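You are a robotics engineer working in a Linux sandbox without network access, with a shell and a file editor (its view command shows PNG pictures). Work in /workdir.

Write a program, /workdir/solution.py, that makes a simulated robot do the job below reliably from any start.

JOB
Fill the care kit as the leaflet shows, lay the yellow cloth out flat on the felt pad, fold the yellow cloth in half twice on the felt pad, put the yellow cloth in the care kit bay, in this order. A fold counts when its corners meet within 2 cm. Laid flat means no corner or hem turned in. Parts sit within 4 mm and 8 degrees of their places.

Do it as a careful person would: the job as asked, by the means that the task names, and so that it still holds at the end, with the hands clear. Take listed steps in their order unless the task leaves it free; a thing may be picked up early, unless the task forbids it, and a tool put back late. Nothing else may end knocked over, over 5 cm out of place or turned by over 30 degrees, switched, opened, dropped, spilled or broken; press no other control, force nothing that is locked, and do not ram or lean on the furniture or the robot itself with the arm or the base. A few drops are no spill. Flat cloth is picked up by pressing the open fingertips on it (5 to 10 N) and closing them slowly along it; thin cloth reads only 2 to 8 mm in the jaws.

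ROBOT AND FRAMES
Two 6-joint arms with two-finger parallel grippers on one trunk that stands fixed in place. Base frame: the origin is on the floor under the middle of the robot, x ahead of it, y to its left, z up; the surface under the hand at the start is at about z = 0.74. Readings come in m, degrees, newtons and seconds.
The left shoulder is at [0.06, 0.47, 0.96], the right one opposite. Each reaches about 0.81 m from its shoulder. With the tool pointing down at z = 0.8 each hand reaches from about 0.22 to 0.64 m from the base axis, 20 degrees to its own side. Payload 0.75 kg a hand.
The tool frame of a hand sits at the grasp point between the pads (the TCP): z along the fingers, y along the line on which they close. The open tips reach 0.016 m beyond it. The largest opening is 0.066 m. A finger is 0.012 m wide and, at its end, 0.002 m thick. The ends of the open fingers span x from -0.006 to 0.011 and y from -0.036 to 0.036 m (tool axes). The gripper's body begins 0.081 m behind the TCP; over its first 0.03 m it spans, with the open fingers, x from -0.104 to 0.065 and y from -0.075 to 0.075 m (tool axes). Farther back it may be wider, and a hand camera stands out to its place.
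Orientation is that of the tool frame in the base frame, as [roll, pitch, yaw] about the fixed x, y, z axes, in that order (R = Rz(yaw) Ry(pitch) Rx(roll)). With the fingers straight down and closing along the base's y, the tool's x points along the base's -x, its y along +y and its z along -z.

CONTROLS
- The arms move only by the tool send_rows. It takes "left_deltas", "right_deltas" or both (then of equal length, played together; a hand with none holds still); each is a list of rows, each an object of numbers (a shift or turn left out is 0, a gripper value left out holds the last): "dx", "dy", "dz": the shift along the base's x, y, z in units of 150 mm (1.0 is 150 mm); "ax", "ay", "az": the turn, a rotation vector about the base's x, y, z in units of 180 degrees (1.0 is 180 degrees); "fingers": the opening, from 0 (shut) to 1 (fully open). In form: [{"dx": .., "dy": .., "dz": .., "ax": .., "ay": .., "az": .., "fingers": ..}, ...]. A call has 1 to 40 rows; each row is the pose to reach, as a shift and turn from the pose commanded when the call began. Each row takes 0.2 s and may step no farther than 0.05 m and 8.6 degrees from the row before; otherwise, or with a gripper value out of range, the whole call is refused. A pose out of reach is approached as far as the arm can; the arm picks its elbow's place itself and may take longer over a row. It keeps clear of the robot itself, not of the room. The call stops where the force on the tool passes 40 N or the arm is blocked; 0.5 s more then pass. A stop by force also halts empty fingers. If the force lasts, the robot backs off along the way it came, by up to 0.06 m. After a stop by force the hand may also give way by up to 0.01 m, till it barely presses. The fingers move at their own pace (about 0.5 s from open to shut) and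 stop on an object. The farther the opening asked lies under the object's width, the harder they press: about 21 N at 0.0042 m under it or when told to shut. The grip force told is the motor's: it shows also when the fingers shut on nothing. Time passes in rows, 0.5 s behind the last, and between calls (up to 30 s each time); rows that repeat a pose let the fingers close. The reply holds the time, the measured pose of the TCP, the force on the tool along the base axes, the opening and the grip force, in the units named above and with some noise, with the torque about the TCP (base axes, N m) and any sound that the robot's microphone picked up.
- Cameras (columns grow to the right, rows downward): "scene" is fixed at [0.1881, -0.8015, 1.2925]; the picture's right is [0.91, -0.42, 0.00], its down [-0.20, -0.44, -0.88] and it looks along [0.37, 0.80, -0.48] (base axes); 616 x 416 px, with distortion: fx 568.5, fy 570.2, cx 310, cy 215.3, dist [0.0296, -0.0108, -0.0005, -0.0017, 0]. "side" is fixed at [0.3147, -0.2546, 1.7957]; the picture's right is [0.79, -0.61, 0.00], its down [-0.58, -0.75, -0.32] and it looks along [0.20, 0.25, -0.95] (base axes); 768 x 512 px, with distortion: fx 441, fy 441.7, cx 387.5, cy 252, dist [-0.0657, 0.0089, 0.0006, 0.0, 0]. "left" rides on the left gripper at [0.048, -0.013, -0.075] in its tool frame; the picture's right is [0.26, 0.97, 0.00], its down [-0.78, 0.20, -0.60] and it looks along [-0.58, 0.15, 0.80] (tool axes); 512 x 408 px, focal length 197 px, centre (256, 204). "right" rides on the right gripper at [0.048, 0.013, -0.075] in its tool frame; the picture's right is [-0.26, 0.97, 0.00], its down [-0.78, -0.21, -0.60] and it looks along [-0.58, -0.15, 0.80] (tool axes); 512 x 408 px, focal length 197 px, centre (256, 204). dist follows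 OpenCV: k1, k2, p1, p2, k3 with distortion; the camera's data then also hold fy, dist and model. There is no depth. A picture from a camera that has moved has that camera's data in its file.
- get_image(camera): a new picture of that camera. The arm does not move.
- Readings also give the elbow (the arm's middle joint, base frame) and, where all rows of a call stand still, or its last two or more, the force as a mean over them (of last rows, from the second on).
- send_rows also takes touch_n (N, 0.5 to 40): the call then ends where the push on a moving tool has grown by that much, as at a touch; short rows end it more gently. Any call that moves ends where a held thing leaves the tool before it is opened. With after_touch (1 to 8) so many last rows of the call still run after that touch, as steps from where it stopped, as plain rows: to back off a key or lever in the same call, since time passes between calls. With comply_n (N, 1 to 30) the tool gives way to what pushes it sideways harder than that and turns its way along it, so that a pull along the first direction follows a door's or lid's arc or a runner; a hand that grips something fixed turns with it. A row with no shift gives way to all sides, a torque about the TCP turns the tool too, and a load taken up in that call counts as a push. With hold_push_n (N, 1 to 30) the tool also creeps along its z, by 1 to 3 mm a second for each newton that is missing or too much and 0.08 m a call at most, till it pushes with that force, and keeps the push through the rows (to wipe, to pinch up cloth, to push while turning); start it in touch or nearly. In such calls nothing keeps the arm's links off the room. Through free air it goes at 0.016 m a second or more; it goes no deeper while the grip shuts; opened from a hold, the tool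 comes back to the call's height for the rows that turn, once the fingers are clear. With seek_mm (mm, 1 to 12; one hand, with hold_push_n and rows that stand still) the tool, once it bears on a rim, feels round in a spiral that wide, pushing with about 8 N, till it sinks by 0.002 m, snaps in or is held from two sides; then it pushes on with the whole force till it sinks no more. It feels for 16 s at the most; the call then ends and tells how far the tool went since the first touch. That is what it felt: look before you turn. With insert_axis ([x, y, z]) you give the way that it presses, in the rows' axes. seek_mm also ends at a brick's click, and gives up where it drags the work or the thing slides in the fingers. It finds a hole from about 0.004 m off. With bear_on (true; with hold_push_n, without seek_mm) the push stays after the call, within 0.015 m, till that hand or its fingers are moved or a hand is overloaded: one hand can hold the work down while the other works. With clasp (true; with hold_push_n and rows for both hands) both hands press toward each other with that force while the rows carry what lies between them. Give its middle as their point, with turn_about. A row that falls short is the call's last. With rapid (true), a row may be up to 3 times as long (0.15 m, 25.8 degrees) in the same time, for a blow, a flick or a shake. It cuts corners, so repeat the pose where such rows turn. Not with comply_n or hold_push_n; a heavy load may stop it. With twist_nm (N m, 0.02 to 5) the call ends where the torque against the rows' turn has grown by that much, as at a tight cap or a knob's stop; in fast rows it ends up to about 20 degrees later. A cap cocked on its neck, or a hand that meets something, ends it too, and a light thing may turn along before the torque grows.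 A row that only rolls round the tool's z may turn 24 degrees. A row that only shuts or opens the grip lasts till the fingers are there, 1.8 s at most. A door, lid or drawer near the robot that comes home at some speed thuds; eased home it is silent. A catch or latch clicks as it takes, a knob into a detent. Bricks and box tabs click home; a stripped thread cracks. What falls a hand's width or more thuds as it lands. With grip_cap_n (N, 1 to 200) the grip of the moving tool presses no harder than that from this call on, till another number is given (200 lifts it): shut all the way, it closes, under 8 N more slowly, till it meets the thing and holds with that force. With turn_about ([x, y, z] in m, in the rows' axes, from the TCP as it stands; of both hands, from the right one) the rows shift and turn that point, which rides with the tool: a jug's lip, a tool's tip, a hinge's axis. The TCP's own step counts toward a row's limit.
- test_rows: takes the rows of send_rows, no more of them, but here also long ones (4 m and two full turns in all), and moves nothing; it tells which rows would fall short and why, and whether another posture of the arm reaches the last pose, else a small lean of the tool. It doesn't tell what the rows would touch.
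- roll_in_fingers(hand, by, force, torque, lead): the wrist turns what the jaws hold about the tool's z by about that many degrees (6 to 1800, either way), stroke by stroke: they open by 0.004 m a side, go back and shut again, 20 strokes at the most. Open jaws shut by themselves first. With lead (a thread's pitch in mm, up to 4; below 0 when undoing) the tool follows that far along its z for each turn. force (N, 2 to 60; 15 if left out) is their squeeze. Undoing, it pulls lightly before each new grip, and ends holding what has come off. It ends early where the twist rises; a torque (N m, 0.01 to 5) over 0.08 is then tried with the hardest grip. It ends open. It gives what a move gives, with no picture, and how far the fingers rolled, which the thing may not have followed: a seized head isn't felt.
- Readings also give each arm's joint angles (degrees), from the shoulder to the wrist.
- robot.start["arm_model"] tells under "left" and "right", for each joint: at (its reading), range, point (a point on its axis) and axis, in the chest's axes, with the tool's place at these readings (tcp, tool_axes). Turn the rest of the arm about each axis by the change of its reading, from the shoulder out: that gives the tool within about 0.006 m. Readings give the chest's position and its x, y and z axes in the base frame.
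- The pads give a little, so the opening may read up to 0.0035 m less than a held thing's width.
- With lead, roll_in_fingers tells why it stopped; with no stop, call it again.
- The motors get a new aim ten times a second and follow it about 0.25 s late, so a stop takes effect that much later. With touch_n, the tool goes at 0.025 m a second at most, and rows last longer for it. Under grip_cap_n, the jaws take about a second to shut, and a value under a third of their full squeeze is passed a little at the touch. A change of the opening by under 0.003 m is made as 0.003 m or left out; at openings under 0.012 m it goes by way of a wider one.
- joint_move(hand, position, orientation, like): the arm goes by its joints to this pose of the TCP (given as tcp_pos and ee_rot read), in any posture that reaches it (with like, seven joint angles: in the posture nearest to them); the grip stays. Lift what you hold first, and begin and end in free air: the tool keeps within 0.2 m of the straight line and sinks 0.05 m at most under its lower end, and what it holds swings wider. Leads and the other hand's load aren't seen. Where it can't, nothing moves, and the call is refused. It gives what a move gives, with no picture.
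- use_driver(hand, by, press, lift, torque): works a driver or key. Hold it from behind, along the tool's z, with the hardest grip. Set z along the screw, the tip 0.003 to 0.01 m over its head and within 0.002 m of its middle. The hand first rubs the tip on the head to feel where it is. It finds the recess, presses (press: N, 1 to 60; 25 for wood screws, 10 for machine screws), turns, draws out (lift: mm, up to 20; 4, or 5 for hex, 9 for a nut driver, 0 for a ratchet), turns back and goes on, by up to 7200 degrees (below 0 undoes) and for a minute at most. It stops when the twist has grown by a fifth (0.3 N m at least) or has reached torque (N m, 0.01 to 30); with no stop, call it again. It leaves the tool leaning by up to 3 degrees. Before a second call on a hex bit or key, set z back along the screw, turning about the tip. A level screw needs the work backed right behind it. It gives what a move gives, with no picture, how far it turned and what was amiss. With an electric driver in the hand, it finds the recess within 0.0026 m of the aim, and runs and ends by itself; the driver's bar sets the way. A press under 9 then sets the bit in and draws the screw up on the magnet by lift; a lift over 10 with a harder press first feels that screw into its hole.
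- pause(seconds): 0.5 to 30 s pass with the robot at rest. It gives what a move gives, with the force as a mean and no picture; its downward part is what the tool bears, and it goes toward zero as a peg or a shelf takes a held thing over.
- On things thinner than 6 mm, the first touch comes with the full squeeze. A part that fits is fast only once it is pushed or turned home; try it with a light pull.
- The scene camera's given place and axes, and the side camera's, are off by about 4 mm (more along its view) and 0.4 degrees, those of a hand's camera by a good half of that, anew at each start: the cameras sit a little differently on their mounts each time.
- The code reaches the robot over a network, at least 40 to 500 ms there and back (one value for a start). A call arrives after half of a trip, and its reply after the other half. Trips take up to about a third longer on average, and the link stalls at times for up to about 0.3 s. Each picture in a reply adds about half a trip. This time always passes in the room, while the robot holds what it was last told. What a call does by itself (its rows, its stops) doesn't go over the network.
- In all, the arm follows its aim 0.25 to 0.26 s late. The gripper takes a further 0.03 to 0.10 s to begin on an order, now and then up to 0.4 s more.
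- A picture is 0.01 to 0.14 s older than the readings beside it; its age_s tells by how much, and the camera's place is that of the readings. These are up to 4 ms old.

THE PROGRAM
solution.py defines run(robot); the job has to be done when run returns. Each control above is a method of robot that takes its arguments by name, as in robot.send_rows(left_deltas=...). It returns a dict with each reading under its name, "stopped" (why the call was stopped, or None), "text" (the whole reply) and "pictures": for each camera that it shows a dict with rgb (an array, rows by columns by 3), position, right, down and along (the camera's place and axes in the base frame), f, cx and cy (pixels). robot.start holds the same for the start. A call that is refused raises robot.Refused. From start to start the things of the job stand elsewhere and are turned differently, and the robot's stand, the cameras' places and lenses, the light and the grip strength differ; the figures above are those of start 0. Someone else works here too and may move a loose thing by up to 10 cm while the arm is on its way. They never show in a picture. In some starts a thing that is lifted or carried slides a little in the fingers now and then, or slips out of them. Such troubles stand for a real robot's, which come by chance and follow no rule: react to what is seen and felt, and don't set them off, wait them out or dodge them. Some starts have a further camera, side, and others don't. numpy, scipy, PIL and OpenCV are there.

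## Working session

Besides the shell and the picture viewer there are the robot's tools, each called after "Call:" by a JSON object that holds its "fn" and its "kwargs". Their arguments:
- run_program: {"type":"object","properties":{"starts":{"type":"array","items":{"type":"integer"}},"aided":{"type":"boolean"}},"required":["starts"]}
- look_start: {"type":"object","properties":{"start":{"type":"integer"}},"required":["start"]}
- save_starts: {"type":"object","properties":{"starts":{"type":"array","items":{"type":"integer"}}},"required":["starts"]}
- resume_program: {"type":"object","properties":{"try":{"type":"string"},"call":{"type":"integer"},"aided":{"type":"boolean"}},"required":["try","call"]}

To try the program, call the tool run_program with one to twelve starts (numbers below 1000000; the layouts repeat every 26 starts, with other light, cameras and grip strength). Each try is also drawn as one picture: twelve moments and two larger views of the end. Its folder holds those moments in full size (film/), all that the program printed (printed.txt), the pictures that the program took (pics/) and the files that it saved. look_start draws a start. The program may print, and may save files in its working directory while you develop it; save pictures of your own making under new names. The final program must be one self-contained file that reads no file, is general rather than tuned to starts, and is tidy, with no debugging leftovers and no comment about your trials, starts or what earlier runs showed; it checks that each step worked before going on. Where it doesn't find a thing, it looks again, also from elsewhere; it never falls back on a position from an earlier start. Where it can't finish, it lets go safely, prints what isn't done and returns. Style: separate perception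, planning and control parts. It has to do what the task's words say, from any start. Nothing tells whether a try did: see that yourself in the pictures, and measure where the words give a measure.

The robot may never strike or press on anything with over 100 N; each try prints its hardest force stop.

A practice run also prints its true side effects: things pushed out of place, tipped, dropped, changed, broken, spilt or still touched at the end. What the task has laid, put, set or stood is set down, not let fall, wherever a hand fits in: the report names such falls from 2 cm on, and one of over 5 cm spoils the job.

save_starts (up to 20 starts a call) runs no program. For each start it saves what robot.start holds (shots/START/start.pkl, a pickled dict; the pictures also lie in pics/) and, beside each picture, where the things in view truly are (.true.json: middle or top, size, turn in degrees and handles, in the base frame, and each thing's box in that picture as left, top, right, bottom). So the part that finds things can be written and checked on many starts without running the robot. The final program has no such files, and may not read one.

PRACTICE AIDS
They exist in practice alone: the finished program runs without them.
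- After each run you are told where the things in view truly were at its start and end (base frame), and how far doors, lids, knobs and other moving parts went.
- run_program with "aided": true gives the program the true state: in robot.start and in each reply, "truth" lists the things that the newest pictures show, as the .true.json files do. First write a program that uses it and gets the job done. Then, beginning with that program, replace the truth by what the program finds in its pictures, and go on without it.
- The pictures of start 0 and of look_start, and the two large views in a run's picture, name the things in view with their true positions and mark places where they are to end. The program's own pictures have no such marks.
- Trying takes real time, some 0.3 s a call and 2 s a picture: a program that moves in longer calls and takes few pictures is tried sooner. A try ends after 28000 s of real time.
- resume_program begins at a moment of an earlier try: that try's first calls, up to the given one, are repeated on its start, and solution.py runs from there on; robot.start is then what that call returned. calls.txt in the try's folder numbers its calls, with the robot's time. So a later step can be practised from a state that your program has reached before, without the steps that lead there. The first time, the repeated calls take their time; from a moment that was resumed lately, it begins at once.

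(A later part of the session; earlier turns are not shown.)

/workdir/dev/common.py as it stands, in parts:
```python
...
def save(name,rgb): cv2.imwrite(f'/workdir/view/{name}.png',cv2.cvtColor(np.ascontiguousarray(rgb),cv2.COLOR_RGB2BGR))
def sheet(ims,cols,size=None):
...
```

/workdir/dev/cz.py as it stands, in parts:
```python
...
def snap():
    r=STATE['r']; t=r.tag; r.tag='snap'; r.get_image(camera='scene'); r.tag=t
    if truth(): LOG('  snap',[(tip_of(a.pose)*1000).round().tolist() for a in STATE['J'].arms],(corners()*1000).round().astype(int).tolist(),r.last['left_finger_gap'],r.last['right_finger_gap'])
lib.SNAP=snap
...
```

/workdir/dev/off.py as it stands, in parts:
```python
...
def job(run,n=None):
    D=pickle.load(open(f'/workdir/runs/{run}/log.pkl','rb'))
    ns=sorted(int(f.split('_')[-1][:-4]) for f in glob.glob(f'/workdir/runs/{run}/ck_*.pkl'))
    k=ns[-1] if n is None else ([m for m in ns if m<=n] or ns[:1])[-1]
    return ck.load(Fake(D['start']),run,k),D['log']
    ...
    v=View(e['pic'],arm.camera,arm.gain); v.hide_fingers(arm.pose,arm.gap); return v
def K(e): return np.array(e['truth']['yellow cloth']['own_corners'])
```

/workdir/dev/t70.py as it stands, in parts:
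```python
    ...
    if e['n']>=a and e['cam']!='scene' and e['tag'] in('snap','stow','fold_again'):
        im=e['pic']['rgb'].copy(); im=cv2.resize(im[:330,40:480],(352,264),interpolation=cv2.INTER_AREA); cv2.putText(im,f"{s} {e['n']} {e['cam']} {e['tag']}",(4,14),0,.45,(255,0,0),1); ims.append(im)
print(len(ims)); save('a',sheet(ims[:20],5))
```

```bash
cd /workdir; echo == 78; grep -n "black" runs/136_start78/log.txt | head -5; awk '/black filler/{f=1} f' runs/136_start78/log.txt | grep -E "stick black|refine|MISHAP|find black|pick|weak" | head -24 | cut -c1-200; echo == 92; grep -E "cork|refine|weak" runs/136_start92/log.txt | head -30 | cut -c1-170; grep -E "FILLED|PARTS" runs/136_*/log.txt | cut -c1-330; sed -n 1,200p dev/src/c_perception.py
```

```text
== 78
13:   stick black filler stick [-0.5 -0.4 -0.5  1.3]
71:   stick black filler stick [-0.5 -0.3 -0.5  1.3]
80:   weak black filler stick 0.5 1938
110:   weak black filler stick 0.6 1700
125:   weak black filler stick 0.4 766
   stick black filler stick [-0.5 -0.4 -0.5  1.3]
pick small oil bottle right 0 45.0 0.079 3.3 None
   refine [(0.67, [-1.7, -0.6, -0.1]), (0.75, [-1.5, -0.6, -0.1])] n 74 col 3.8 5892
pick beeswax tin right 0 25.0 0.023 0.8 None
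   refine [(0.64, [-0.5, 0.7, 0.1]), (0.61, [-0.5, 0.7, 0.0])] n 67 col 4.0 4816
pick round wax dauber right 0 20.0 0.04 0.4 None
   refine [(0.6, [-0.9, 1.8, 0.0]), (0.75, [-0.8, 1.6, -0.0])] n 57 col 4.1 2913
pick cork rubbing block right 90 5.0 0.028 0.8 None
   refine [(0.63, [-2.7, 1.6, 0.0]), (0.68, [-2.7, 1.6, 0.0])] n 53 col 4.7 3427
MISHAP the cork rubbing block is not in the fingers
   stick black filler stick [-0.5 -0.3 -0.5  1.3]
pick cork rubbing block right 90 5.0 0.028 0.8 None
   refine [(0.71, [-3.6, 0.9, -0.0]), (0.62, [-3.9, 1.1, 0.0])] n 60 col 4.8 3397
   weak black filler stick 0.5 1938
pick cream filler stick right 0 40.0 0.049 2.0 None
   refine [(0.69, [1.0, 0.3, 0.0]), (0.69, [1.0, 0.3, -0.0])] n 34 col 3.8 1783
pick orange filler stick right 0 30.0 0.049 1.3 None
   weak black filler stick 0.6 1700
   refine [(0.68, [0.5, -0.2, 0.0]), (0.69, [0.6, -0.1, -0.0])] n 27 col 3.0 1387
pick red filler stick right 0 25.0 0.049 0.8 None
   weak black filler stick 0.4 766
   refine [(0.76, [0.1, 1.2, 0.0]), (0.68, [0.1, 1.3, -0.1])] n 31 col 3.0 1231
pick black filler stick right 0 20.0 0.049 0.7 None
   weak black filler stick 0.1 1077
== 92
   find cork rubbing block [2.7] [0.567 0.307 0.756] 1.6 898
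   find cork rubbing block [2.8] [0.567 0.308 0.756] 1.7 881
   find cork rubbing block [2.7 2.5 2.7] [0.566 0.298 0.759] 1.6 927
   refine [(0.79, [-1.9, -1.0, -0.1]), (0.76, [-1.8, -1.0, -0.1])] n 70 col 3.8 6065
   refine [(0.69, [-1.7, 1.9, 0.0]), (0.71, [-1.7, 2.0, -0.0])] n 84 col 3.4 5396
   refine [(0.77, [-0.7, 0.4, -0.2]), (0.76, [-0.9, 0.4, -0.2])] n 67 col 3.4 3488
[126] t=179 cork rubbing block
MISHAP the cork rubbing block is not found
[126] t=179 cork rubbing block
   find cork rubbing block [2.5] [0.58  0.316 0.756] 1.6 918
   find cork rubbing block [2.6] [0.568 0.31  0.756] 1.6 867
   find cork rubbing block [2.6 2.4 2.6] [0.566 0.304 0.759] 1.6 864
   find cork rubbing block [2.6 2.2 2.7] [0.522 0.336 0.757] 3.2 350
[147] t=214 cork rubbing block
pick cork rubbing block left 90 50.0 0.028 2.9 [0.3  0.06 0.74]
   weak cork rubbing block -0.3 2008
   refine [(0.09, [-2.6, 0.9, -0.0]), (0.26, [16.1, 2.4, -0.0])] n 21 col 1.0 3603
MISHAP the cork rubbing block is no longer where it was
[154] t=234 cork rubbing block
   find cork rubbing block [3.] [0.567 0.317 0.756] 1.9 735
   find cork rubbing block [3.] [0.567 0.317 0.756] 1.9 738
[171] t=252 cork rubbing block
pick cork rubbing block left 0 5.0 0.028 0.4 [0.3  0.14 0.74]
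   weak cork rubbing block 0.6 2319
   refine [(0.21, [-0.7, 0.1, 0.0]), (0.28, [4.9, 10.8, -0.0])] n 24 col 0.7 3167
MISHAP the cork rubbing block is no longer where it was
[179] t=271 cork rubbing block
   find cork rubbing block [2.5 2.3 2.7] [0.571 0.307 0.757] 1.6 923
   find cork rubbing block [2.7 2.3 2.8] [0.521 0.335 0.757] 3.3 354
[201] t=304 cork rubbing block
runs/136_start55/log.txt:PARTS [([-1, -200, -12], 0, 0), ([-31, -204, -17], 0, 0), ([-199, -71, -12], 0, 0), ([-86, -214, -12], 0, 27), ([-301, -272, -6], 0, -8), ([-254, -201, -6], 0, -8), ([-260, -224, -6], 0, -8), ([-295, -141, -6], 0, -8)]
runs/136_start61/log.txt:PARTS [([49, -230, -12], 0, 0), ([41, -285, -17], 0, 0), ([-93, -114, -12], 0, 0), ([-1, -233, -12], 0, 36), ([-181, -279, -6], 0, 0), ([-139, -203, -6], 0, 0), ([-139, -225, -6], 0, 0), ([-181, -148, -6], 0, 0)]
runs/136_start78/log.txt:PARTS [([1, 0, 0], 0, 0), ([1, 0, 0], 0, 0), ([1, 1, 0], 0, 0), ([0, 1, 0], 0, 0), ([0, 2, 0], 0, 0), ([1, 2, 0], 0, 0), ([-1, 0, 0], 0, 0), ([-108, -188, -6], 0, 18)]
runs/136_start78/log.txt:FILLED 1040.3 ['black filler stick']
runs/136_start78/log.txt:PARTS [([1, 0, 0], 0, 0), ([1, 0, 0], 0, 0), ([1, 1, 0], 0, 0), ([0, 1, 0], 0, 0), ([0, 2, 0], 0, 0), ([1, 2, 0], 0, 0), ([-1, 0, 0], 0, 0), ([-108, -188, -6], 0, 18)]
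runs/136_start79/log.txt:PARTS [([112, -241, -12], 0, 0), ([57, -286, -17], 0, 0), ([-33, -127, -12], 0, 0), ([40, -244, -12], 0, -13), ([-116, -329, -6], 0, 4), ([-78, -249, -6], 0, 4), ([-74, -272, -6], 0, 4), ([-120, -198, -6], 0, 4)]
runs/136_start80/log.txt:PARTS [([-1, 0, 0], 0, 0), ([-2, 1, 0], 0, 0), ([-1, 1, 0], 0, 0), ([0, 0, 0], 0, 2), ([-1, 2, 0], 0, 1), ([-1, 1, 0], 0, 1), ([0, 1, 0], 0, 1), ([-1, 1, 0], 0, 0)]
runs/136_start80/log.txt:FILLED 620.5 []
runs/136_start80/log.txt:PARTS [([1, -1, 0], 0, 0), ([-1, -1, 0], 0, 0), ([-1, -1, 0], 0, 0), ([0, -2, 0], 0, 1), ([-1, -1, 0], 0, 0), ([0, -1, 0], 0, 0), ([1, 0, 0], 0, 0), ([0, 0, 0], 0, 0)]
runs/136_start82/log.txt:PARTS [([117, -218, -12], 0, 0), ([138, -227, -17], 0, 0), ([106, -26, -12], 0, 0), ([93, -139, -12], 0, -36), ([-86, -302, -6], 0, -2), ([-42, -226, -6], 0, -2), ([-44, -249, -6], 0, -2), ([-84, -171, -6], 0, -2)]
runs/136_start83/log.txt:PARTS [([56, -206, -12], 0, 0), ([7, -244, -17], 0, 0), ([-84, -120, -12], 0, 0), ([-46, -199, -12], 0, 7), ([-153, -316, -6], 0, -3), ([-110, -240, -6], 0, -3), ([-112, -264, -6], 0, -3), ([-151, -185, -6], 0, -3)]
runs/136_start85/log.txt:PARTS [([0, -1, 0], 0, 0), ([0, -1, 0], 0, 0), ([-2, -1, 0], 0, 0), ([-1, 0, 0], 0, -1), ([1, -1, 0], 0, 0), ([0, -1, 0], 0, -1), ([-1, -2, 0], 0, -1), ([1, 0, 0], 0, 0)]
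runs/136_start85/log.txt:FILLED 380.6 []
runs/136_start85/log.txt:PARTS [([0, -1, 0], 0, 0), ([0, -1, 0], 0, 0), ([-2, -1, 0], 0, 0), ([-1, 0, 0], 0, -1), ([0, -1, 0], 0, -1), ([0, -1, 0], 0, -1), ([-1, -2, 0], 0, -1), ([1, 0, 0], 0, 0)]
runs/136_start88/log.txt:PARTS [([164, -198, -12], 0, 0), ([88, -217, -17], 0, 0), ([-64, -80, -12], 0, 0), ([61, -111, -12], 0, 26), ([-111, -348, -6], 0, 38), ([-109, -255, -6], 0, 38), ([-78, -267, -6], 0, 38), ([-142, -227, -6], 0, 38)]
runs/136_start89/log.txt:PARTS [([101, -202, -12], 0, 0), ([67, -224, -17], 0, 0), ([-2, -105, -12], 0, 0), ([-17, -206, -12], 0, -11), ([-135, -286, -6], 0, -23), ([-77, -229, -6], 0, -23), ([-97, -248, -6], 0, -23), ([-117, -158, -6], 0, -23)]
runs/136_start90/log.txt:PARTS [([106, -157, -12], 0, 0), ([75, -209, -17], 0, 0), ([-64, -111, -12], 0, 0), ([-3, -171, -12], 0, 15), ([-196, -310, -6], 0, 1), ([-154, -232, -6], 0, 1), ([-154, -256, -6], 0, 1), ([-196, -179, -6], 0, 1)]
runs/136_start92/log.txt:PARTS [([0, -1, 0], 0, 0), ([-1, -1, 0], 0, 0), ([-1, -1, 0], 0, 0), ([-51, -219, -12], 0, -11), ([1, -1, 0], 0, 0), ([1, 0, 0], 0, 0), ([0, 0, 0], 0, 1), ([-1, -1, 0], 0, 0)]


# ======================================================================================
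# Perception: pictures, and the fitting of shapes to their colours and edges
# ======================================================================================

RANDOM = np.random.default_rng(0)
ODD_COLOUR = 0.05      # the density of colours that no material explains


def camera_pose(picture):
    axes = np.array([picture["right"], picture["down"], picture["along"]]).T
    return Pose(Rotation.from_matrix(axes).as_matrix(), np.array(picture["position"], float))


def sample(image, pixels):
    """An image's values at fractional pixels of any shape; zero outside it."""
    flat = pixels.reshape(-1, 2).astype(np.float32)
    padded = np.vstack([flat, np.zeros((-len(flat) % 1000, 2), np.float32)]).reshape(-1, 1000, 2)
    values = cv2.remap(image, padded, None, cv2.INTER_LINEAR)
    return values.reshape(padded.size // 2, -1)[:len(flat)].reshape(pixels.shape[:-1] + image.shape[2:])


def table_gain(rgb):
    """How much brighter than TABLE_COLOUR the table shows in a picture, by channel."""
    colours = rgb[::2, ::2].reshape(-1, 3).astype(float)
    blue = colours[(colours[:, 2] > 1.22 * colours[:, 0]) & (colours[:, 1] > colours[:, 0]) & (colours[:, 2] > 80)]
    return np.median(blue, axis=0) / TABLE_COLOUR if len(blue) > 500 else np.ones(3)


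class View:
    """A picture with the camera's pose, in colours that are evened out by the gain."""

    def __init__(self, picture, pose, gain):
        self.pose = pose
        self.focal = np.array([picture["f"], picture.get("fy", picture["f"])])
        self.centre = np.array([picture["cx"], picture["cy"]]) - 0.5
        rgb = np.ascontiguousarray(picture["rgb"])
        if "dist" in picture:
            matrix = np.vstack([np.c_[np.diag(self.focal), self.centre], UP])
            rgb = cv2.undistort(rgb, matrix, np.array(picture["dist"], float))
        self.rgb = (rgb / gain).astype(np.float32)
        self.clear = np.zeros(rgb.shape[:2], np.float32)
        self.clear[2:-2, 2:-2] = 1
        self._likelihoods = {}
        self.expect([])

    def project(self, points):
        return self.project_local(self.pose.local(points))

    def project_local(self, points):
        return points[..., :2] / np.maximum(points[..., 2:], 0.004) * self.focal + self.centre

    def rays(self, pixels):
        flat = (np.asarray(pixels) - self.centre) / self.focal
        return np.concatenate([flat, np.ones_like(flat[..., :1])], -1) @ self.pose.R.T

    def on_level(self, pixels, height):
        rays = self.rays(pixels)
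        return self.pose.p + rays * (height - self.pose.p[2]) / np.minimum(rays[..., 2:], -1e-3)

    def paint(self, image, points, value, margin=0):
        """Fills the picture of the convex hull of points."""
        local = self.pose.local(points)
        ahead, behind = local[local[:, 2] > 0.004], local[local[:, 2] <= 0.004]
        if len(ahead):
            a, b = ahead[:, None], behind[None]
            crossings = (a + (b - a) * (a[..., 2:] - 0.004) / (a[..., 2:] - b[..., 2:])).reshape(-1, 3)
            pixels = self.project_local(np.vstack([ahead, crossings]))
            hull = cv2.convexHull(np.round(pixels).astype(np.int32))
            cv2.fillConvexPoly(image, hull, value)
            if margin:
                cv2.polylines(image, [hull], True, value, 2 * margin)

    def hide_fingers(self, tool, gap):
        for piece, side in itertools.product(FINGER, (1, -1)):
            self.paint(self.clear, tool.apply((piece + [0, gap / 2, 0]) * [1, side, 1]), 0, margin=2)

    def hide_arm(self, hand):
        _, joints, _, _ = hand.kin.chain(hand.posture)
        cube = np.array(list(itertools.product((-1, 1), repeat=3)))
        for ends in (joints[1:3], joints[2:4]):
            self.paint(self.clear, (ends[:, None] + 1.3 * FOREARM_RADIUS * cube).reshape(-1, 3), 0)
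        for box in GRIPPER:
            self.paint(self.clear, hand.pose.apply(box.mean(0) + cube * (np.ptp(box, axis=0) / 2 + 0.01)), 0)
        self.hide_fingers(hand.pose, hand.gap)

    def yellowness(self, glare):
        """The lack of blue relative to the brightness, which counts only up to that of a glare."""
        return (self.rgb[..., 1] - self.rgb[..., 2]) / (np.minimum(self.rgb[..., 1], glare) + 60)

    def likelihood(self, material):
        if material not in self._likelihoods:
            logs = np.log(cv2.GaussianBlur(self.rgb, (0, 0), 0.6) + 8)
            tone = np.dstack([logs[..., 0] - logs[..., 1], logs[..., 2] - logs[..., 1], np.log(self.rgb.mean(2) + 8)])
            mean, spread = np.array(MATERIALS[material], np.float32)
            misfit = (((tone - mean) / spread) ** 2).sum(2)
            self._likelihoods[material] = (1 + misfit / 7) ** -5 / (14 * spread.prod()) + np.float32(ODD_COLOUR)
        return self._likelihoods[material]

    def expect(self, grounds, covers=()):
        """Tells what lies behind a thing that is looked for, and what may stand before it."""
        self.grounds, self.covers = list(grounds), list(covers)
        self._evidence = {}

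    def table_top(self):
        """The pixels within the outline of the bare table."""
        bare = cv2.morphologyEx((self.likelihood("table") > 40).astype(np.uint8), cv2.MORPH_OPEN, np.ones((7, 7)))
        _, labels, stats, centres = cv2.connectedComponentsWithStats(bare)
        spots = self.on_level(centres, TABLE)[:, :2]
        inside = np.all((spots > WORK_AREA[0]) & (spots < WORK_AREA[1]), axis=1)
        keep = (stats[:, cv2.CC_STAT_AREA] > 300) & inside
        keep[1 + np.argmax(np.r_[stats[1:, cv2.CC_STAT_AREA], -1]):][:1] = True
        pixels, top = cv2.findNonZero(bare * keep[labels]), np.zeros_like(self.clear)
        return top if pixels is None else cv2.fillConvexPoly(top, cv2.convexHull(pixels), 1)

    def evidence(self, material):
        """By pixel, how much better a material explains the colour than what is expected there."""
        if "ground" not in self._evidence:
            ground, known = self.likelihood("table"), self.table_top()
            for thing in self.grounds:
                area = np.zeros_like(known)
                self.paint(area, thing.pose.apply(thing.shape.corners), 1, margin=1)
                ground = np.where(area > 0, np.maximum(ground, self.likelihood(thing.shape.solids[0].material)), ground)
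                known = np.maximum(known, area)
            for thing in self.covers:
                self.paint(known, thing.pose.apply(thing.shape.corners), 0)
            self.known, self._evidence["ground"] = known * self.clear, ground
        if material not in self._evidence:
            odds = np.log(self.likelihood(material) / self._evidence["ground"])
            self._evidence[material] = np.dstack([np.clip(odds, -3, 5) * self.known, self.known])
        return self._evidence[material]

    def sees(self, points, things):
        """Which points are neither behind the fingers nor behind one of the things."""
        seen = (sample(self.clear, self.project(points)) > 0.99) & (self.pose.local(points)[:, 2] > 0.02)
        rays, lengths = unit(self.pose.p - points), np.linalg.norm(self.pose.p - points, axis=1)
        for thing in things:
            nearest = ((thing.middle - points) * rays).sum(1)
            near = seen & (np.linalg.norm(points + nearest[:, None] * rays - thing.middle, axis=1) < thing.shape.extent)
            ends = np.clip(nearest[near, None] + [-thing.shape.extent, thing.shape.extent], 0.003, lengths[near, None])
            sight = points[near, None] + np.linspace(*ends.T, 24, axis=1)[..., None] * rays[near, None]
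            seen[near] = thing.distance(sight).min(1, initial=1) > -0.0004
        return seen


def colour_match(view, shape, R, p, thin=1):
    """For many poses: the summed evidence for the shape, and the pixels that it was seen in."""
    total = np.zeros((len(p), 2))
    turned = (view.pose.R.T @ R).astype(np.float32).swapaxes(-1, -2)
    origin = view.pose.local(p).astype(np.float32)[:, None]
    for material, points, faces in shape.skin:
        local = points[::thin].astype(np.float32) @ turned + origin
        facing = -(local * (faces[::thin].astype(np.float32) @ turned)).sum(-1)
        area = np.maximum(facing, 0) / np.maximum(local[..., 2], 0.03) ** 3 * view.focal.prod() * thin
        total += np.einsum("ij,ijk->ik", area, sample(view.evidence(material), view.project_local(local)))
    return total.T


def colour_score(views, shape, R, p, thin=1):
    """For many poses: the mean evidence in each view, summed. A view that shows little counts for less."""
    score = 0
    for view in views:
        evidence, pixels = colour_match(view, shape, R, p, thin)
        distance = np.linalg.norm(p + R[..., 2] * shape.height / 2 - view.pose.p, axis=-1)
        whole = view.focal.prod() * shape.radius * (shape.radius + shape.height) / np.maximum(distance, 0.05) ** 2
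        score = score + evidence / (pixels + 0.3 * whole + 20)
    return score


def climb(score, pose, basis, rounds=10, count=200):
    """Cross-entropy search for the nudge of a pose, within about `basis`, that scores best."""
    size = basis.shape[1]
    mean, spread = np.zeros(size), np.eye(size)
    for turn in range(rounds):
        draws = RANDOM.multivariate_normal(mean, spread, count)
        steps = draws @ basis.T
        scores = score(rot_exp(steps[:, :3]) @ pose.R, pose.p + steps[:, 3:], turn / rounds)
        best = draws[np.argsort(-scores * (1 - 0.002 * np.sign(scores) * (draws ** 2).sum(1)))[:count // 8]]
        mean, spread = best.mean(0), 0.75 * np.cov(best.T) + 0.25 * spread
    return mean


def fit_colours(views, thing, basis, thin=3):
    best = climb(lambda R, p, _: sum(colour_match(view, thing.shape, R, p, thin)[0] for view in views), thing.pose, basis)
    return Thing(thing.shape, thing.pose.nudged(basis @ best))


def colour_support(views, thing):
    """The mean evidence for a thing, and the number of pixels that it rests on."""
    evidence, pixels = sum(colour_match(view, thing.shape, thing.pose.R[None], thing.pose.p[None])[:, 0] for view in views)
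    return evidence / (pixels + 20), pixels


def edge_frames(view, points, along):
    """The pixels of edge points given in the camera's frame, and the edges' left normals there."""
    pixels = view.project_local(points)
    tangents = unit(view.project_local(points + 1e-3 * along) - pixels)
    return pixels, np.stack([tangents[..., 1], -tangents[..., 0]], -1)
```

```bash
cd /workdir; grep -n "" runs/142_start115/calls.txt | sed -n 30,58p | cut -c1-150; ls runs/142_start115; cat runs/142_start115/printed.txt | head
```

```text
30:30 50.3 s pause
31:31 52.6 s joint_move
32:32 53.9 s send_rows
33:33 54.3 s get_image
34:34 56.4 s joint_move
35:35 56.8 s get_image
36:36 60.2 s joint_move
37:37 61.8 s send_rows
38:38 62.2 s get_image
39:39 65.0 s send_rows
40:40 66.4 s send_rows
41:41 70.3 s send_rows
42:42 71.9 s send_rows
43:43 73.4 s send_rows
44:44 75.6 s send_rows
45:45 77.0 s pause
46:46 79.1 s joint_move
47:47 80.6 s send_rows
48:48 81.1 s get_image
49:49 84.5 s joint_move
50:50 86.1 s send_rows
51:51 86.5 s get_image
52:52 89.5 s send_rows
53:53 90.8 s send_rows
54:54 99.2 s send_rows
55:55 101.0 s send_rows
56:56 105.2 s send_rows
57:57 108.1 s send_rows
58:58 109.6 s send_rows
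calls.txt
ck_150.pkl
ck_152.pkl
ck_30.pkl
ck_45.pkl
ck_60.pkl
film
film.png
log.pkl
log.txt
pics
printed.txt
show_0035.png
show_0048.png
show_0063.png
show_0076.png
show_0079.png
show_0086.png
show_0108.png
show_0130.png
solution.py
missing False stage None False
time up
real 953 sim 339.4 calls 152 pics 28
```

```bash
cd /workdir/dev; cat > t.py <<'EOF'
import pickle,sys,numpy as np,cv2
from off import *
from common import save,sheet
for run in ('142_start115','142_start110'):
    for n in ((45,60) if '115' in run else (46,45,47)):
        try:
            import glob; print(run,[f.split('_')[-1] for f in glob.glob(f'/workdir/runs/{run}/ck_*')])
        except Exception as e: print(e)
        break
    J,L=job(run)
    for e in L[8:20]:
        t=e['truth'].get('yellow cloth'); print(e['n'],e['cam'],e['tag'],e['read']['left_finger_gap'],t and t['centre'])
ims=[]
J,L=job('136_start92',30)
for e in L[9:18]: ims.append(cv2.putText(e['pic']['rgb'].copy(),f"{e['n']}",(5,20),0,.7,(255,0,0),2))
print({k:(v['centre'],v.get('yaw')) for k,v in L[20]['truth'].items()})
J,L=job('136_start78',30)
es=[e for e in L if e['tag']=='black filler stick'][:3]
ims+= [cv2.putText(e['pic']['rgb'].copy(),f"{e['n']}",(5,20),0,.7,(255,0,0),2) for e in es]
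save('a',sheet([cv2.resize(i,(480,382)) for i in ims],4))
EOF
PYTHONPATH=.:$PYTHONPATH python t.py; grep -n "MATERIALS" -A22 src/b_models.py | head -40; sed -n 200,262p src/c_perception.py
```

```text
142_start115 ['60.pkl', '152.pkl', '45.pkl', '30.pkl', '150.pkl']
21 scene  0.0659 [0.539, 0.24, 0.763]
24 left  0.0659 [0.539, 0.24, 0.763]
26 left  0.0659 [0.539, 0.24, 0.763]
29 left  0.0659 [0.539, 0.24, 0.763]
33 left  0.0659 [0.539, 0.24, 0.763]
35 left  0.0659 [0.539, 0.24, 0.763]
38 left  0.0419 [0.539, 0.24, 0.763]
48 left put_down 0.0656 [0.54, 0.242, 0.762]
51 left put_down 0.0416 [0.54, 0.242, 0.762]
63 left put_down 0.0659 [0.438, 0.139, 0.764]
66 left put_down 0.0419 [0.438, 0.139, 0.764]
76 right take_lowest 0.0038 [0.358, 0.249, 0.813]
142_start110 ['46.pkl', '167.pkl', '29.pkl', '137.pkl', '169.pkl']
20 scene  0.066 [0.539, 0.19, 0.763]
23 left  0.066 [0.539, 0.19, 0.763]
25 left  0.066 [0.539, 0.19, 0.763]
28 left  0.066 [0.539, 0.19, 0.763]
32 left  0.066 [0.539, 0.19, 0.763]
34 left  0.066 [0.539, 0.19, 0.763]
37 left  0.042 [0.539, 0.19, 0.763]
49 left put_down 0.066 [0.467, 0.121, 0.766]
52 left put_down 0.042 [0.467, 0.121, 0.766]
63 right take_lowest 0.004 [0.343, 0.223, 0.806]
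66 right take_lowest 0.004 [0.353, 0.254, 0.806]
73 right take_lowest 0.004 [0.336, 0.153, 0.774]
12:MATERIALS = {
13-    "table": ([-0.20, 0.15, 5.02], [0.030, 0.022, 0.20]),
14-    "felt": ([-0.02, -0.01, 4.70], [0.028, 0.028, 0.15]),
15-    "wood": ([0.20, -0.31, 5.12], [0.080, 0.075, 0.33]),
16-    "cork": ([0.18, -0.32, 5.00], [0.055, 0.080, 0.36]),
17-    "paper": ([0.00, -0.03, 5.42], [0.030, 0.040, 0.17]),
18-    "label": ([0.00, -0.03, 5.00], [0.035, 0.035, 0.42]),
19-    "cloth": ([0.19, -0.91, 5.02], [0.055, 0.200, 0.25]),
20-    "amber": ([0.44, -0.48, 4.33], [0.170, 0.300, 0.32]),
21-    "black": ([-0.03, -0.04, 3.92], [0.055, 0.062, 0.42]),
22-    "lid": ([-0.38, -0.16, 4.62], [0.110, 0.060, 0.28]),
23-    "steel": ([-0.11, 0.06, 4.62], [0.080, 0.070, 0.25]),
24-    "handle": ([0.40, -0.28, 4.28], [0.110, 0.160, 0.25]),
25-    "brass": ([0.15, -0.55, 4.50], [0.080, 0.180, 0.20]),
26-    "bristle": ([0.06, -0.22, 5.16], [0.050, 0.090, 0.28]),
27-    "green": ([-0.22, -0.20, 4.85], [0.045, 0.035, 0.30]),
28-    "cream": ([0.05, -0.26, 5.20], [0.045, 0.095, 0.32]),
29-    "orange": ([0.47, -0.64, 4.72], [0.095, 0.150, 0.38]),
30-    "red": ([0.76, -0.18, 4.42], [0.140, 0.085, 0.38]),
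31-}
32-
33-
34-@dataclass


def colour_rise(change, contrast):
    signed = np.any(contrast != 0, axis=-1)
    return np.where(signed, (change * contrast).sum(-1), np.linalg.norm(change, axis=-1) / 1.5)


def find_edges(view, outline, pose, reach):
    """For each point, its pixel, its normal, how far along that the edge lies, and whether there is one."""
    local = view.pose.inverse() @ pose
    pixels, normals = edge_frames(view, local.apply(outline.points), outline.along @ local.R.T)
    steps = np.arange(-reach - 1.25, reach + 1.3, 0.5)
    lines = pixels[:, None] + steps[:, None] * normals[:, None]
    aside = normals[:, None, ::-1] * [1, -1]
    profile = sum(sample(view.rgb, lines + k * aside) for k in (-1, 0, 1)) / 3
    rise = colour_rise(profile[:, 3:] - profile[:, :-3], outline.contrast[:, None])
    places = (steps[3:] + steps[:-3]) / 2
    peak = np.argmax(rise[:, 1:-1] * np.exp(-0.5 * (places[1:-1] / reach) ** 2), axis=1) + 1
    before, best, after = (rise[np.arange(len(peak)), peak + k] for k in (-1, 0, 1))
    offsets = places[peak] + 0.25 * (before - after) / np.minimum(before - 2 * best + after, -1e-6)
    return pixels, normals, offsets, (best > 7) & (best >= before) & (best >= after)


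@dataclass
class Fit:
    pose: Pose
    step: np.ndarray          # in units of the basis
    doubt: np.ndarray         # its covariance
    support: float            # the share of the visible outline that lies on edges
    count: int


def fit_edges(view, outline, pose, basis, step=None, noise=1.0):
    """Nudges a pose within about `basis` till its outline lies on the picture's nearest edges."""
    size = basis.shape[1]
    step = np.zeros(size) if step is None else step
    if len(outline.points) < 5:
        return Fit(pose, np.zeros(size), np.eye(size), 0.0, 0)
    for reach in (5, 3, 2, 2):
        moved = pose.nudged(basis @ step)
        pixels, normals, offsets, found = find_edges(view, outline, moved, reach)
        points = moved.apply(outline.points)
        depths = view.pose.local(points)[:, 2]
        slack = 0.7 + 0.00022 * view.focal[0] / depths
        gradient = np.c_[normals * view.focal, -(normals * (pixels - view.centre)).sum(1)] @ view.pose.R.T / depths[:, None]
        A = np.c_[np.cross(points - moved.p, gradient), gradient] @ basis
        change = np.zeros(size)
        for scale in reach * np.array([0.6, 0.4, 0.25, 0.25]):
            misses = (offsets - A @ change) / slack
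            weights = found / (1 + (misses / scale) ** 2) / (noise * slack) ** 2
            doubt = np.linalg.inv(A.T * weights @ A + np.eye(size))
            change = doubt @ (A.T * weights @ offsets - step)
        step = step + change
    hits = found & (np.abs(offsets - A @ change) < slack)
    return Fit(pose.nudged(basis @ step), step, doubt, hits.mean(), hits.sum())


def seek_edges(view, outline, pose, basis, blur=4.0):
    """A rough step toward the picture's edges, from too far off for `fit_edges`."""
    outline = outline.where(slice(None, None, 1 + len(outline.points) // 300))

    def score(R, p, progress):
        width = max(1.0, blur * (1 - progress))Traceback (most recent call last):
  File "/workdir/dev/t.py", line 16, in <module>
    print({k:(v['centre'],v.get('yaw')) for k,v in L[20]['truth'].items()})
              ~^^^^^^^^^^
KeyError: 'centre'
```

View /workdir/view/a.png

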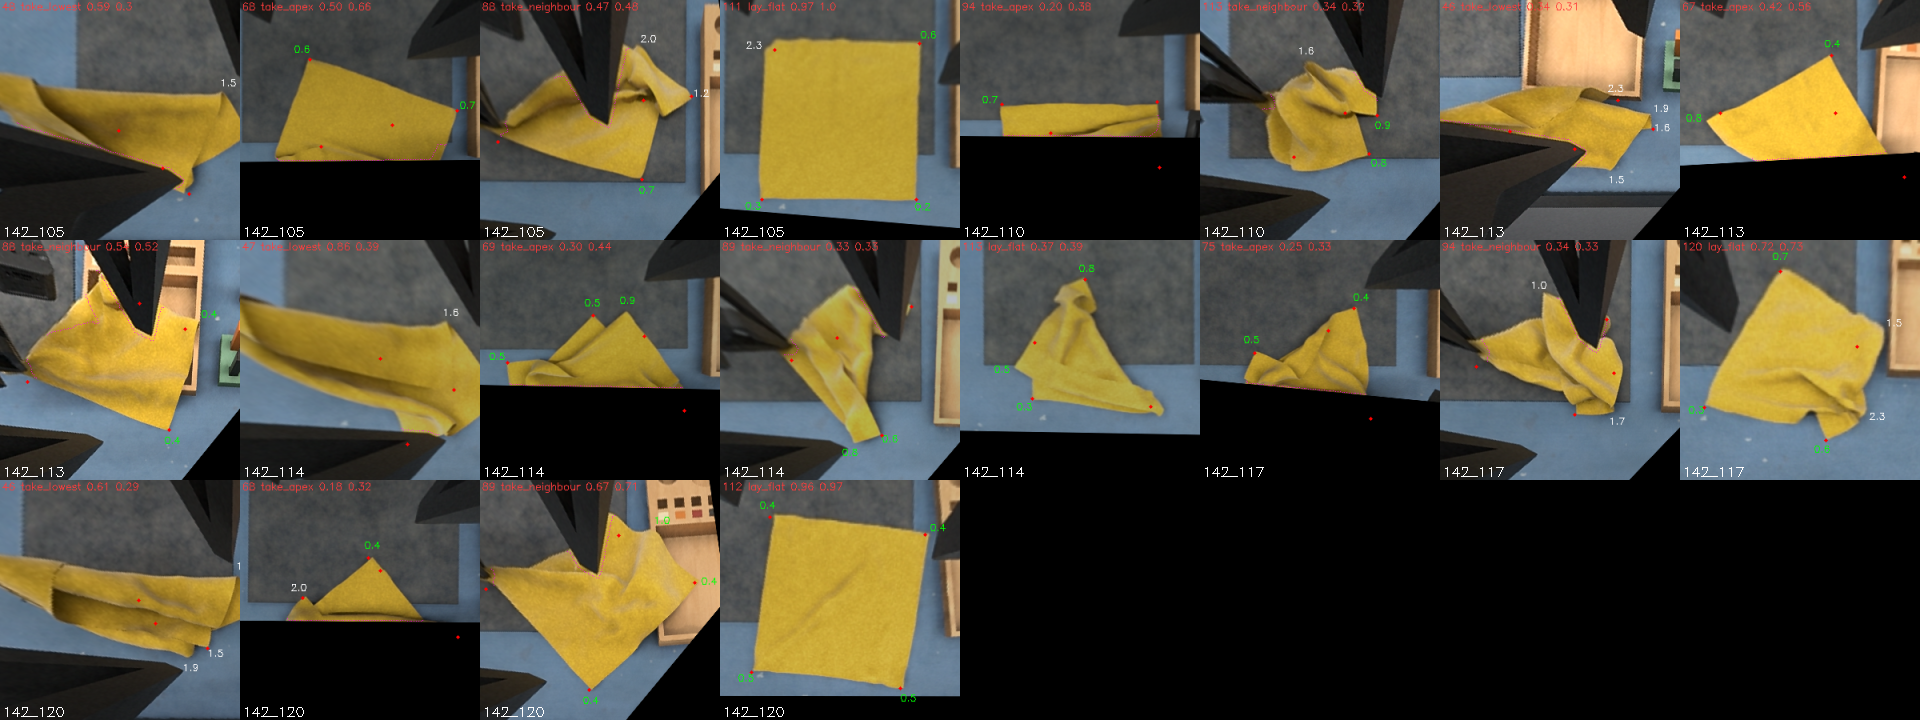

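```bash
cd /workdir/dev; cat > t.py <<'EOF'
import pickle,sys,numpy as np,cv2
from off import *
from common import save,sheet
ims=[]
J,L=job('136_start92',30)
for e in L[9:18]: ims.append(cv2.putText(e['pic']['rgb'].copy(),f"{e['n']}",(5,20),0,.7,(255,0,0),2))
print({k:(v.get('centre'),v.get('yaw')) for k,v in L[20]['truth'].items()}, J.right.gain,J.left.gain)
J,L=job('136_start78',30)
print(J.right.gain)
es=[e for e in L if e['tag']=='black filler stick'][:3]
ims+= [cv2.putText(e['pic']['rgb'].copy(),f"{e['n']}",(5,20),0,.7,(255,0,0),2) for e in es]
save('a',sheet([cv2.resize(i,(480,382)) for i in ims],4))
EOF
PYTHONPATH=.:$PYTHONPATH python t.py; sed -n 262,300p src/c_perception.py; grep -n "WORK_AREA" src/*.py
```

```text
{'care kit tray': ([0.489, -0.037, 0.753], -89.0), 'small oil bottle': ([0.729, -0.186, 0.783], -92.0), 'beeswax tin': ([0.642, -0.327, 0.752], -67.0), 'round wax dauber': ([0.582, -0.171, 0.776], -118.0), 'cork rubbing block': ([0.507, -0.312, 0.756], -100.0), 'cream filler stick': ([0.403, -0.302, 0.774], -77.0), 'orange filler stick': ([0.432, -0.243, 0.774], -77.0), 'red filler stick': ([0.444, -0.292, 0.774], -77.0), 'black filler stick': ([0.391, -0.253, 0.774], -77.0), 'yellow cloth': ([0.539, 0.29, 0.763], None), 'felt pad': (None, -90.0), 'care kit bay': (None, -89.0), 'wax stick block': ([0.417, -0.272, 0.749], -77.0), 'leaflet': ([0.857, 0.139, 0.873], -88.0)} [0.91666667 0.96       1.00568182] [0.99166667 1.02666667 1.05681818]
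[0.8        0.87333333 0.92613636]
        width = max(1.0, blur * (1 - progress))
        smooth = cv2.GaussianBlur(view.rgb, (0, 0), width)
        turned = (view.pose.R.T @ R).swapaxes(-1, -2)
        pixels, normals = edge_frames(view, outline.points @ turned + view.pose.local(p)[:, None], outline.along @ turned)
        change = sample(smooth, pixels + width * normals) - sample(smooth, pixels - width * normals)
        return (np.tanh(colour_rise(change, outline.contrast) / 25) * sample(view.clear, pixels)).sum(1)

    return climb(score, pose, basis, rounds=12, count=320)


def fit_outline(view, outline, pose, basis, noise=1.0):
    """Fits an outline to the nearest edges, or to farther ones where those suit it better."""
    fits = [fit_edges(view, outline, pose, basis, noise=noise)]
    if fits[0].support < 0.88 and len(outline.points) >= 5:
        fits.append(fit_edges(view, outline, pose, basis, seek_edges(view, outline, pose, basis), noise))
    return max(fits, key=lambda fit: fit.support - 0.004 * fit.step @ fit.step)


def visible_outline(view, thing, others=()):
    """The part of a thing's outline that is in sight, thinned to a few pixels, and its share of the whole."""
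    outline = thing.shape.outline(thing.pose.local(view.pose.p))
    cells = np.round(view.project(thing.pose.apply(outline.points)) / 4)
    outline = outline.where(np.unique(cells, axis=0, return_index=True)[1])
    seen = view.sees(thing.pose.apply(outline.points), [thing, *others])
    return outline.where(seen), seen.mean()


def search(views, shape, rests, turns, ground=None):
    """The best pose of a shape on the table, or on a ground. `rests` are its ways to lie, as poses over the origin."""
    spacing = float(np.clip(shape.radius / 2, 0.007, 0.03))
    places = np.stack(np.meshgrid(*[np.arange(a, b + spacing, spacing) for a, b in zip(*WORK_AREA)], [0]), -1).reshape(-1, 3)
    places = ground(places) - UP * TABLE if ground else places
    thin = max(1, sum(len(points) for _, points, _ in shape.skin) // 70) | 1
    candidates = []
    for rest, turn in itertools.product(rests, turns):
        pose = upright(0, 0, 0, turn * DEG) @ rest
        scores = colour_score(views, shape, pose.R[None], places + pose.p, thin)
        candidates.append((scores.max(), pose.shifted(places[np.argmax(scores)])))
    things = []
src/b_models.py:8:WORK_AREA = np.array([[0.24, -0.66], [0.90, 0.66]])
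src/c_perception.py:111:        inside = np.all((spots > WORK_AREA[0]) & (spots < WORK_AREA[1]), axis=1)
src/c_perception.py:292:    places = np.stack(np.meshgrid(*[np.arange(a, b + spacing, spacing) for a, b in zip(*WORK_AREA)], [0]), -1).reshape(-1, 3)
```

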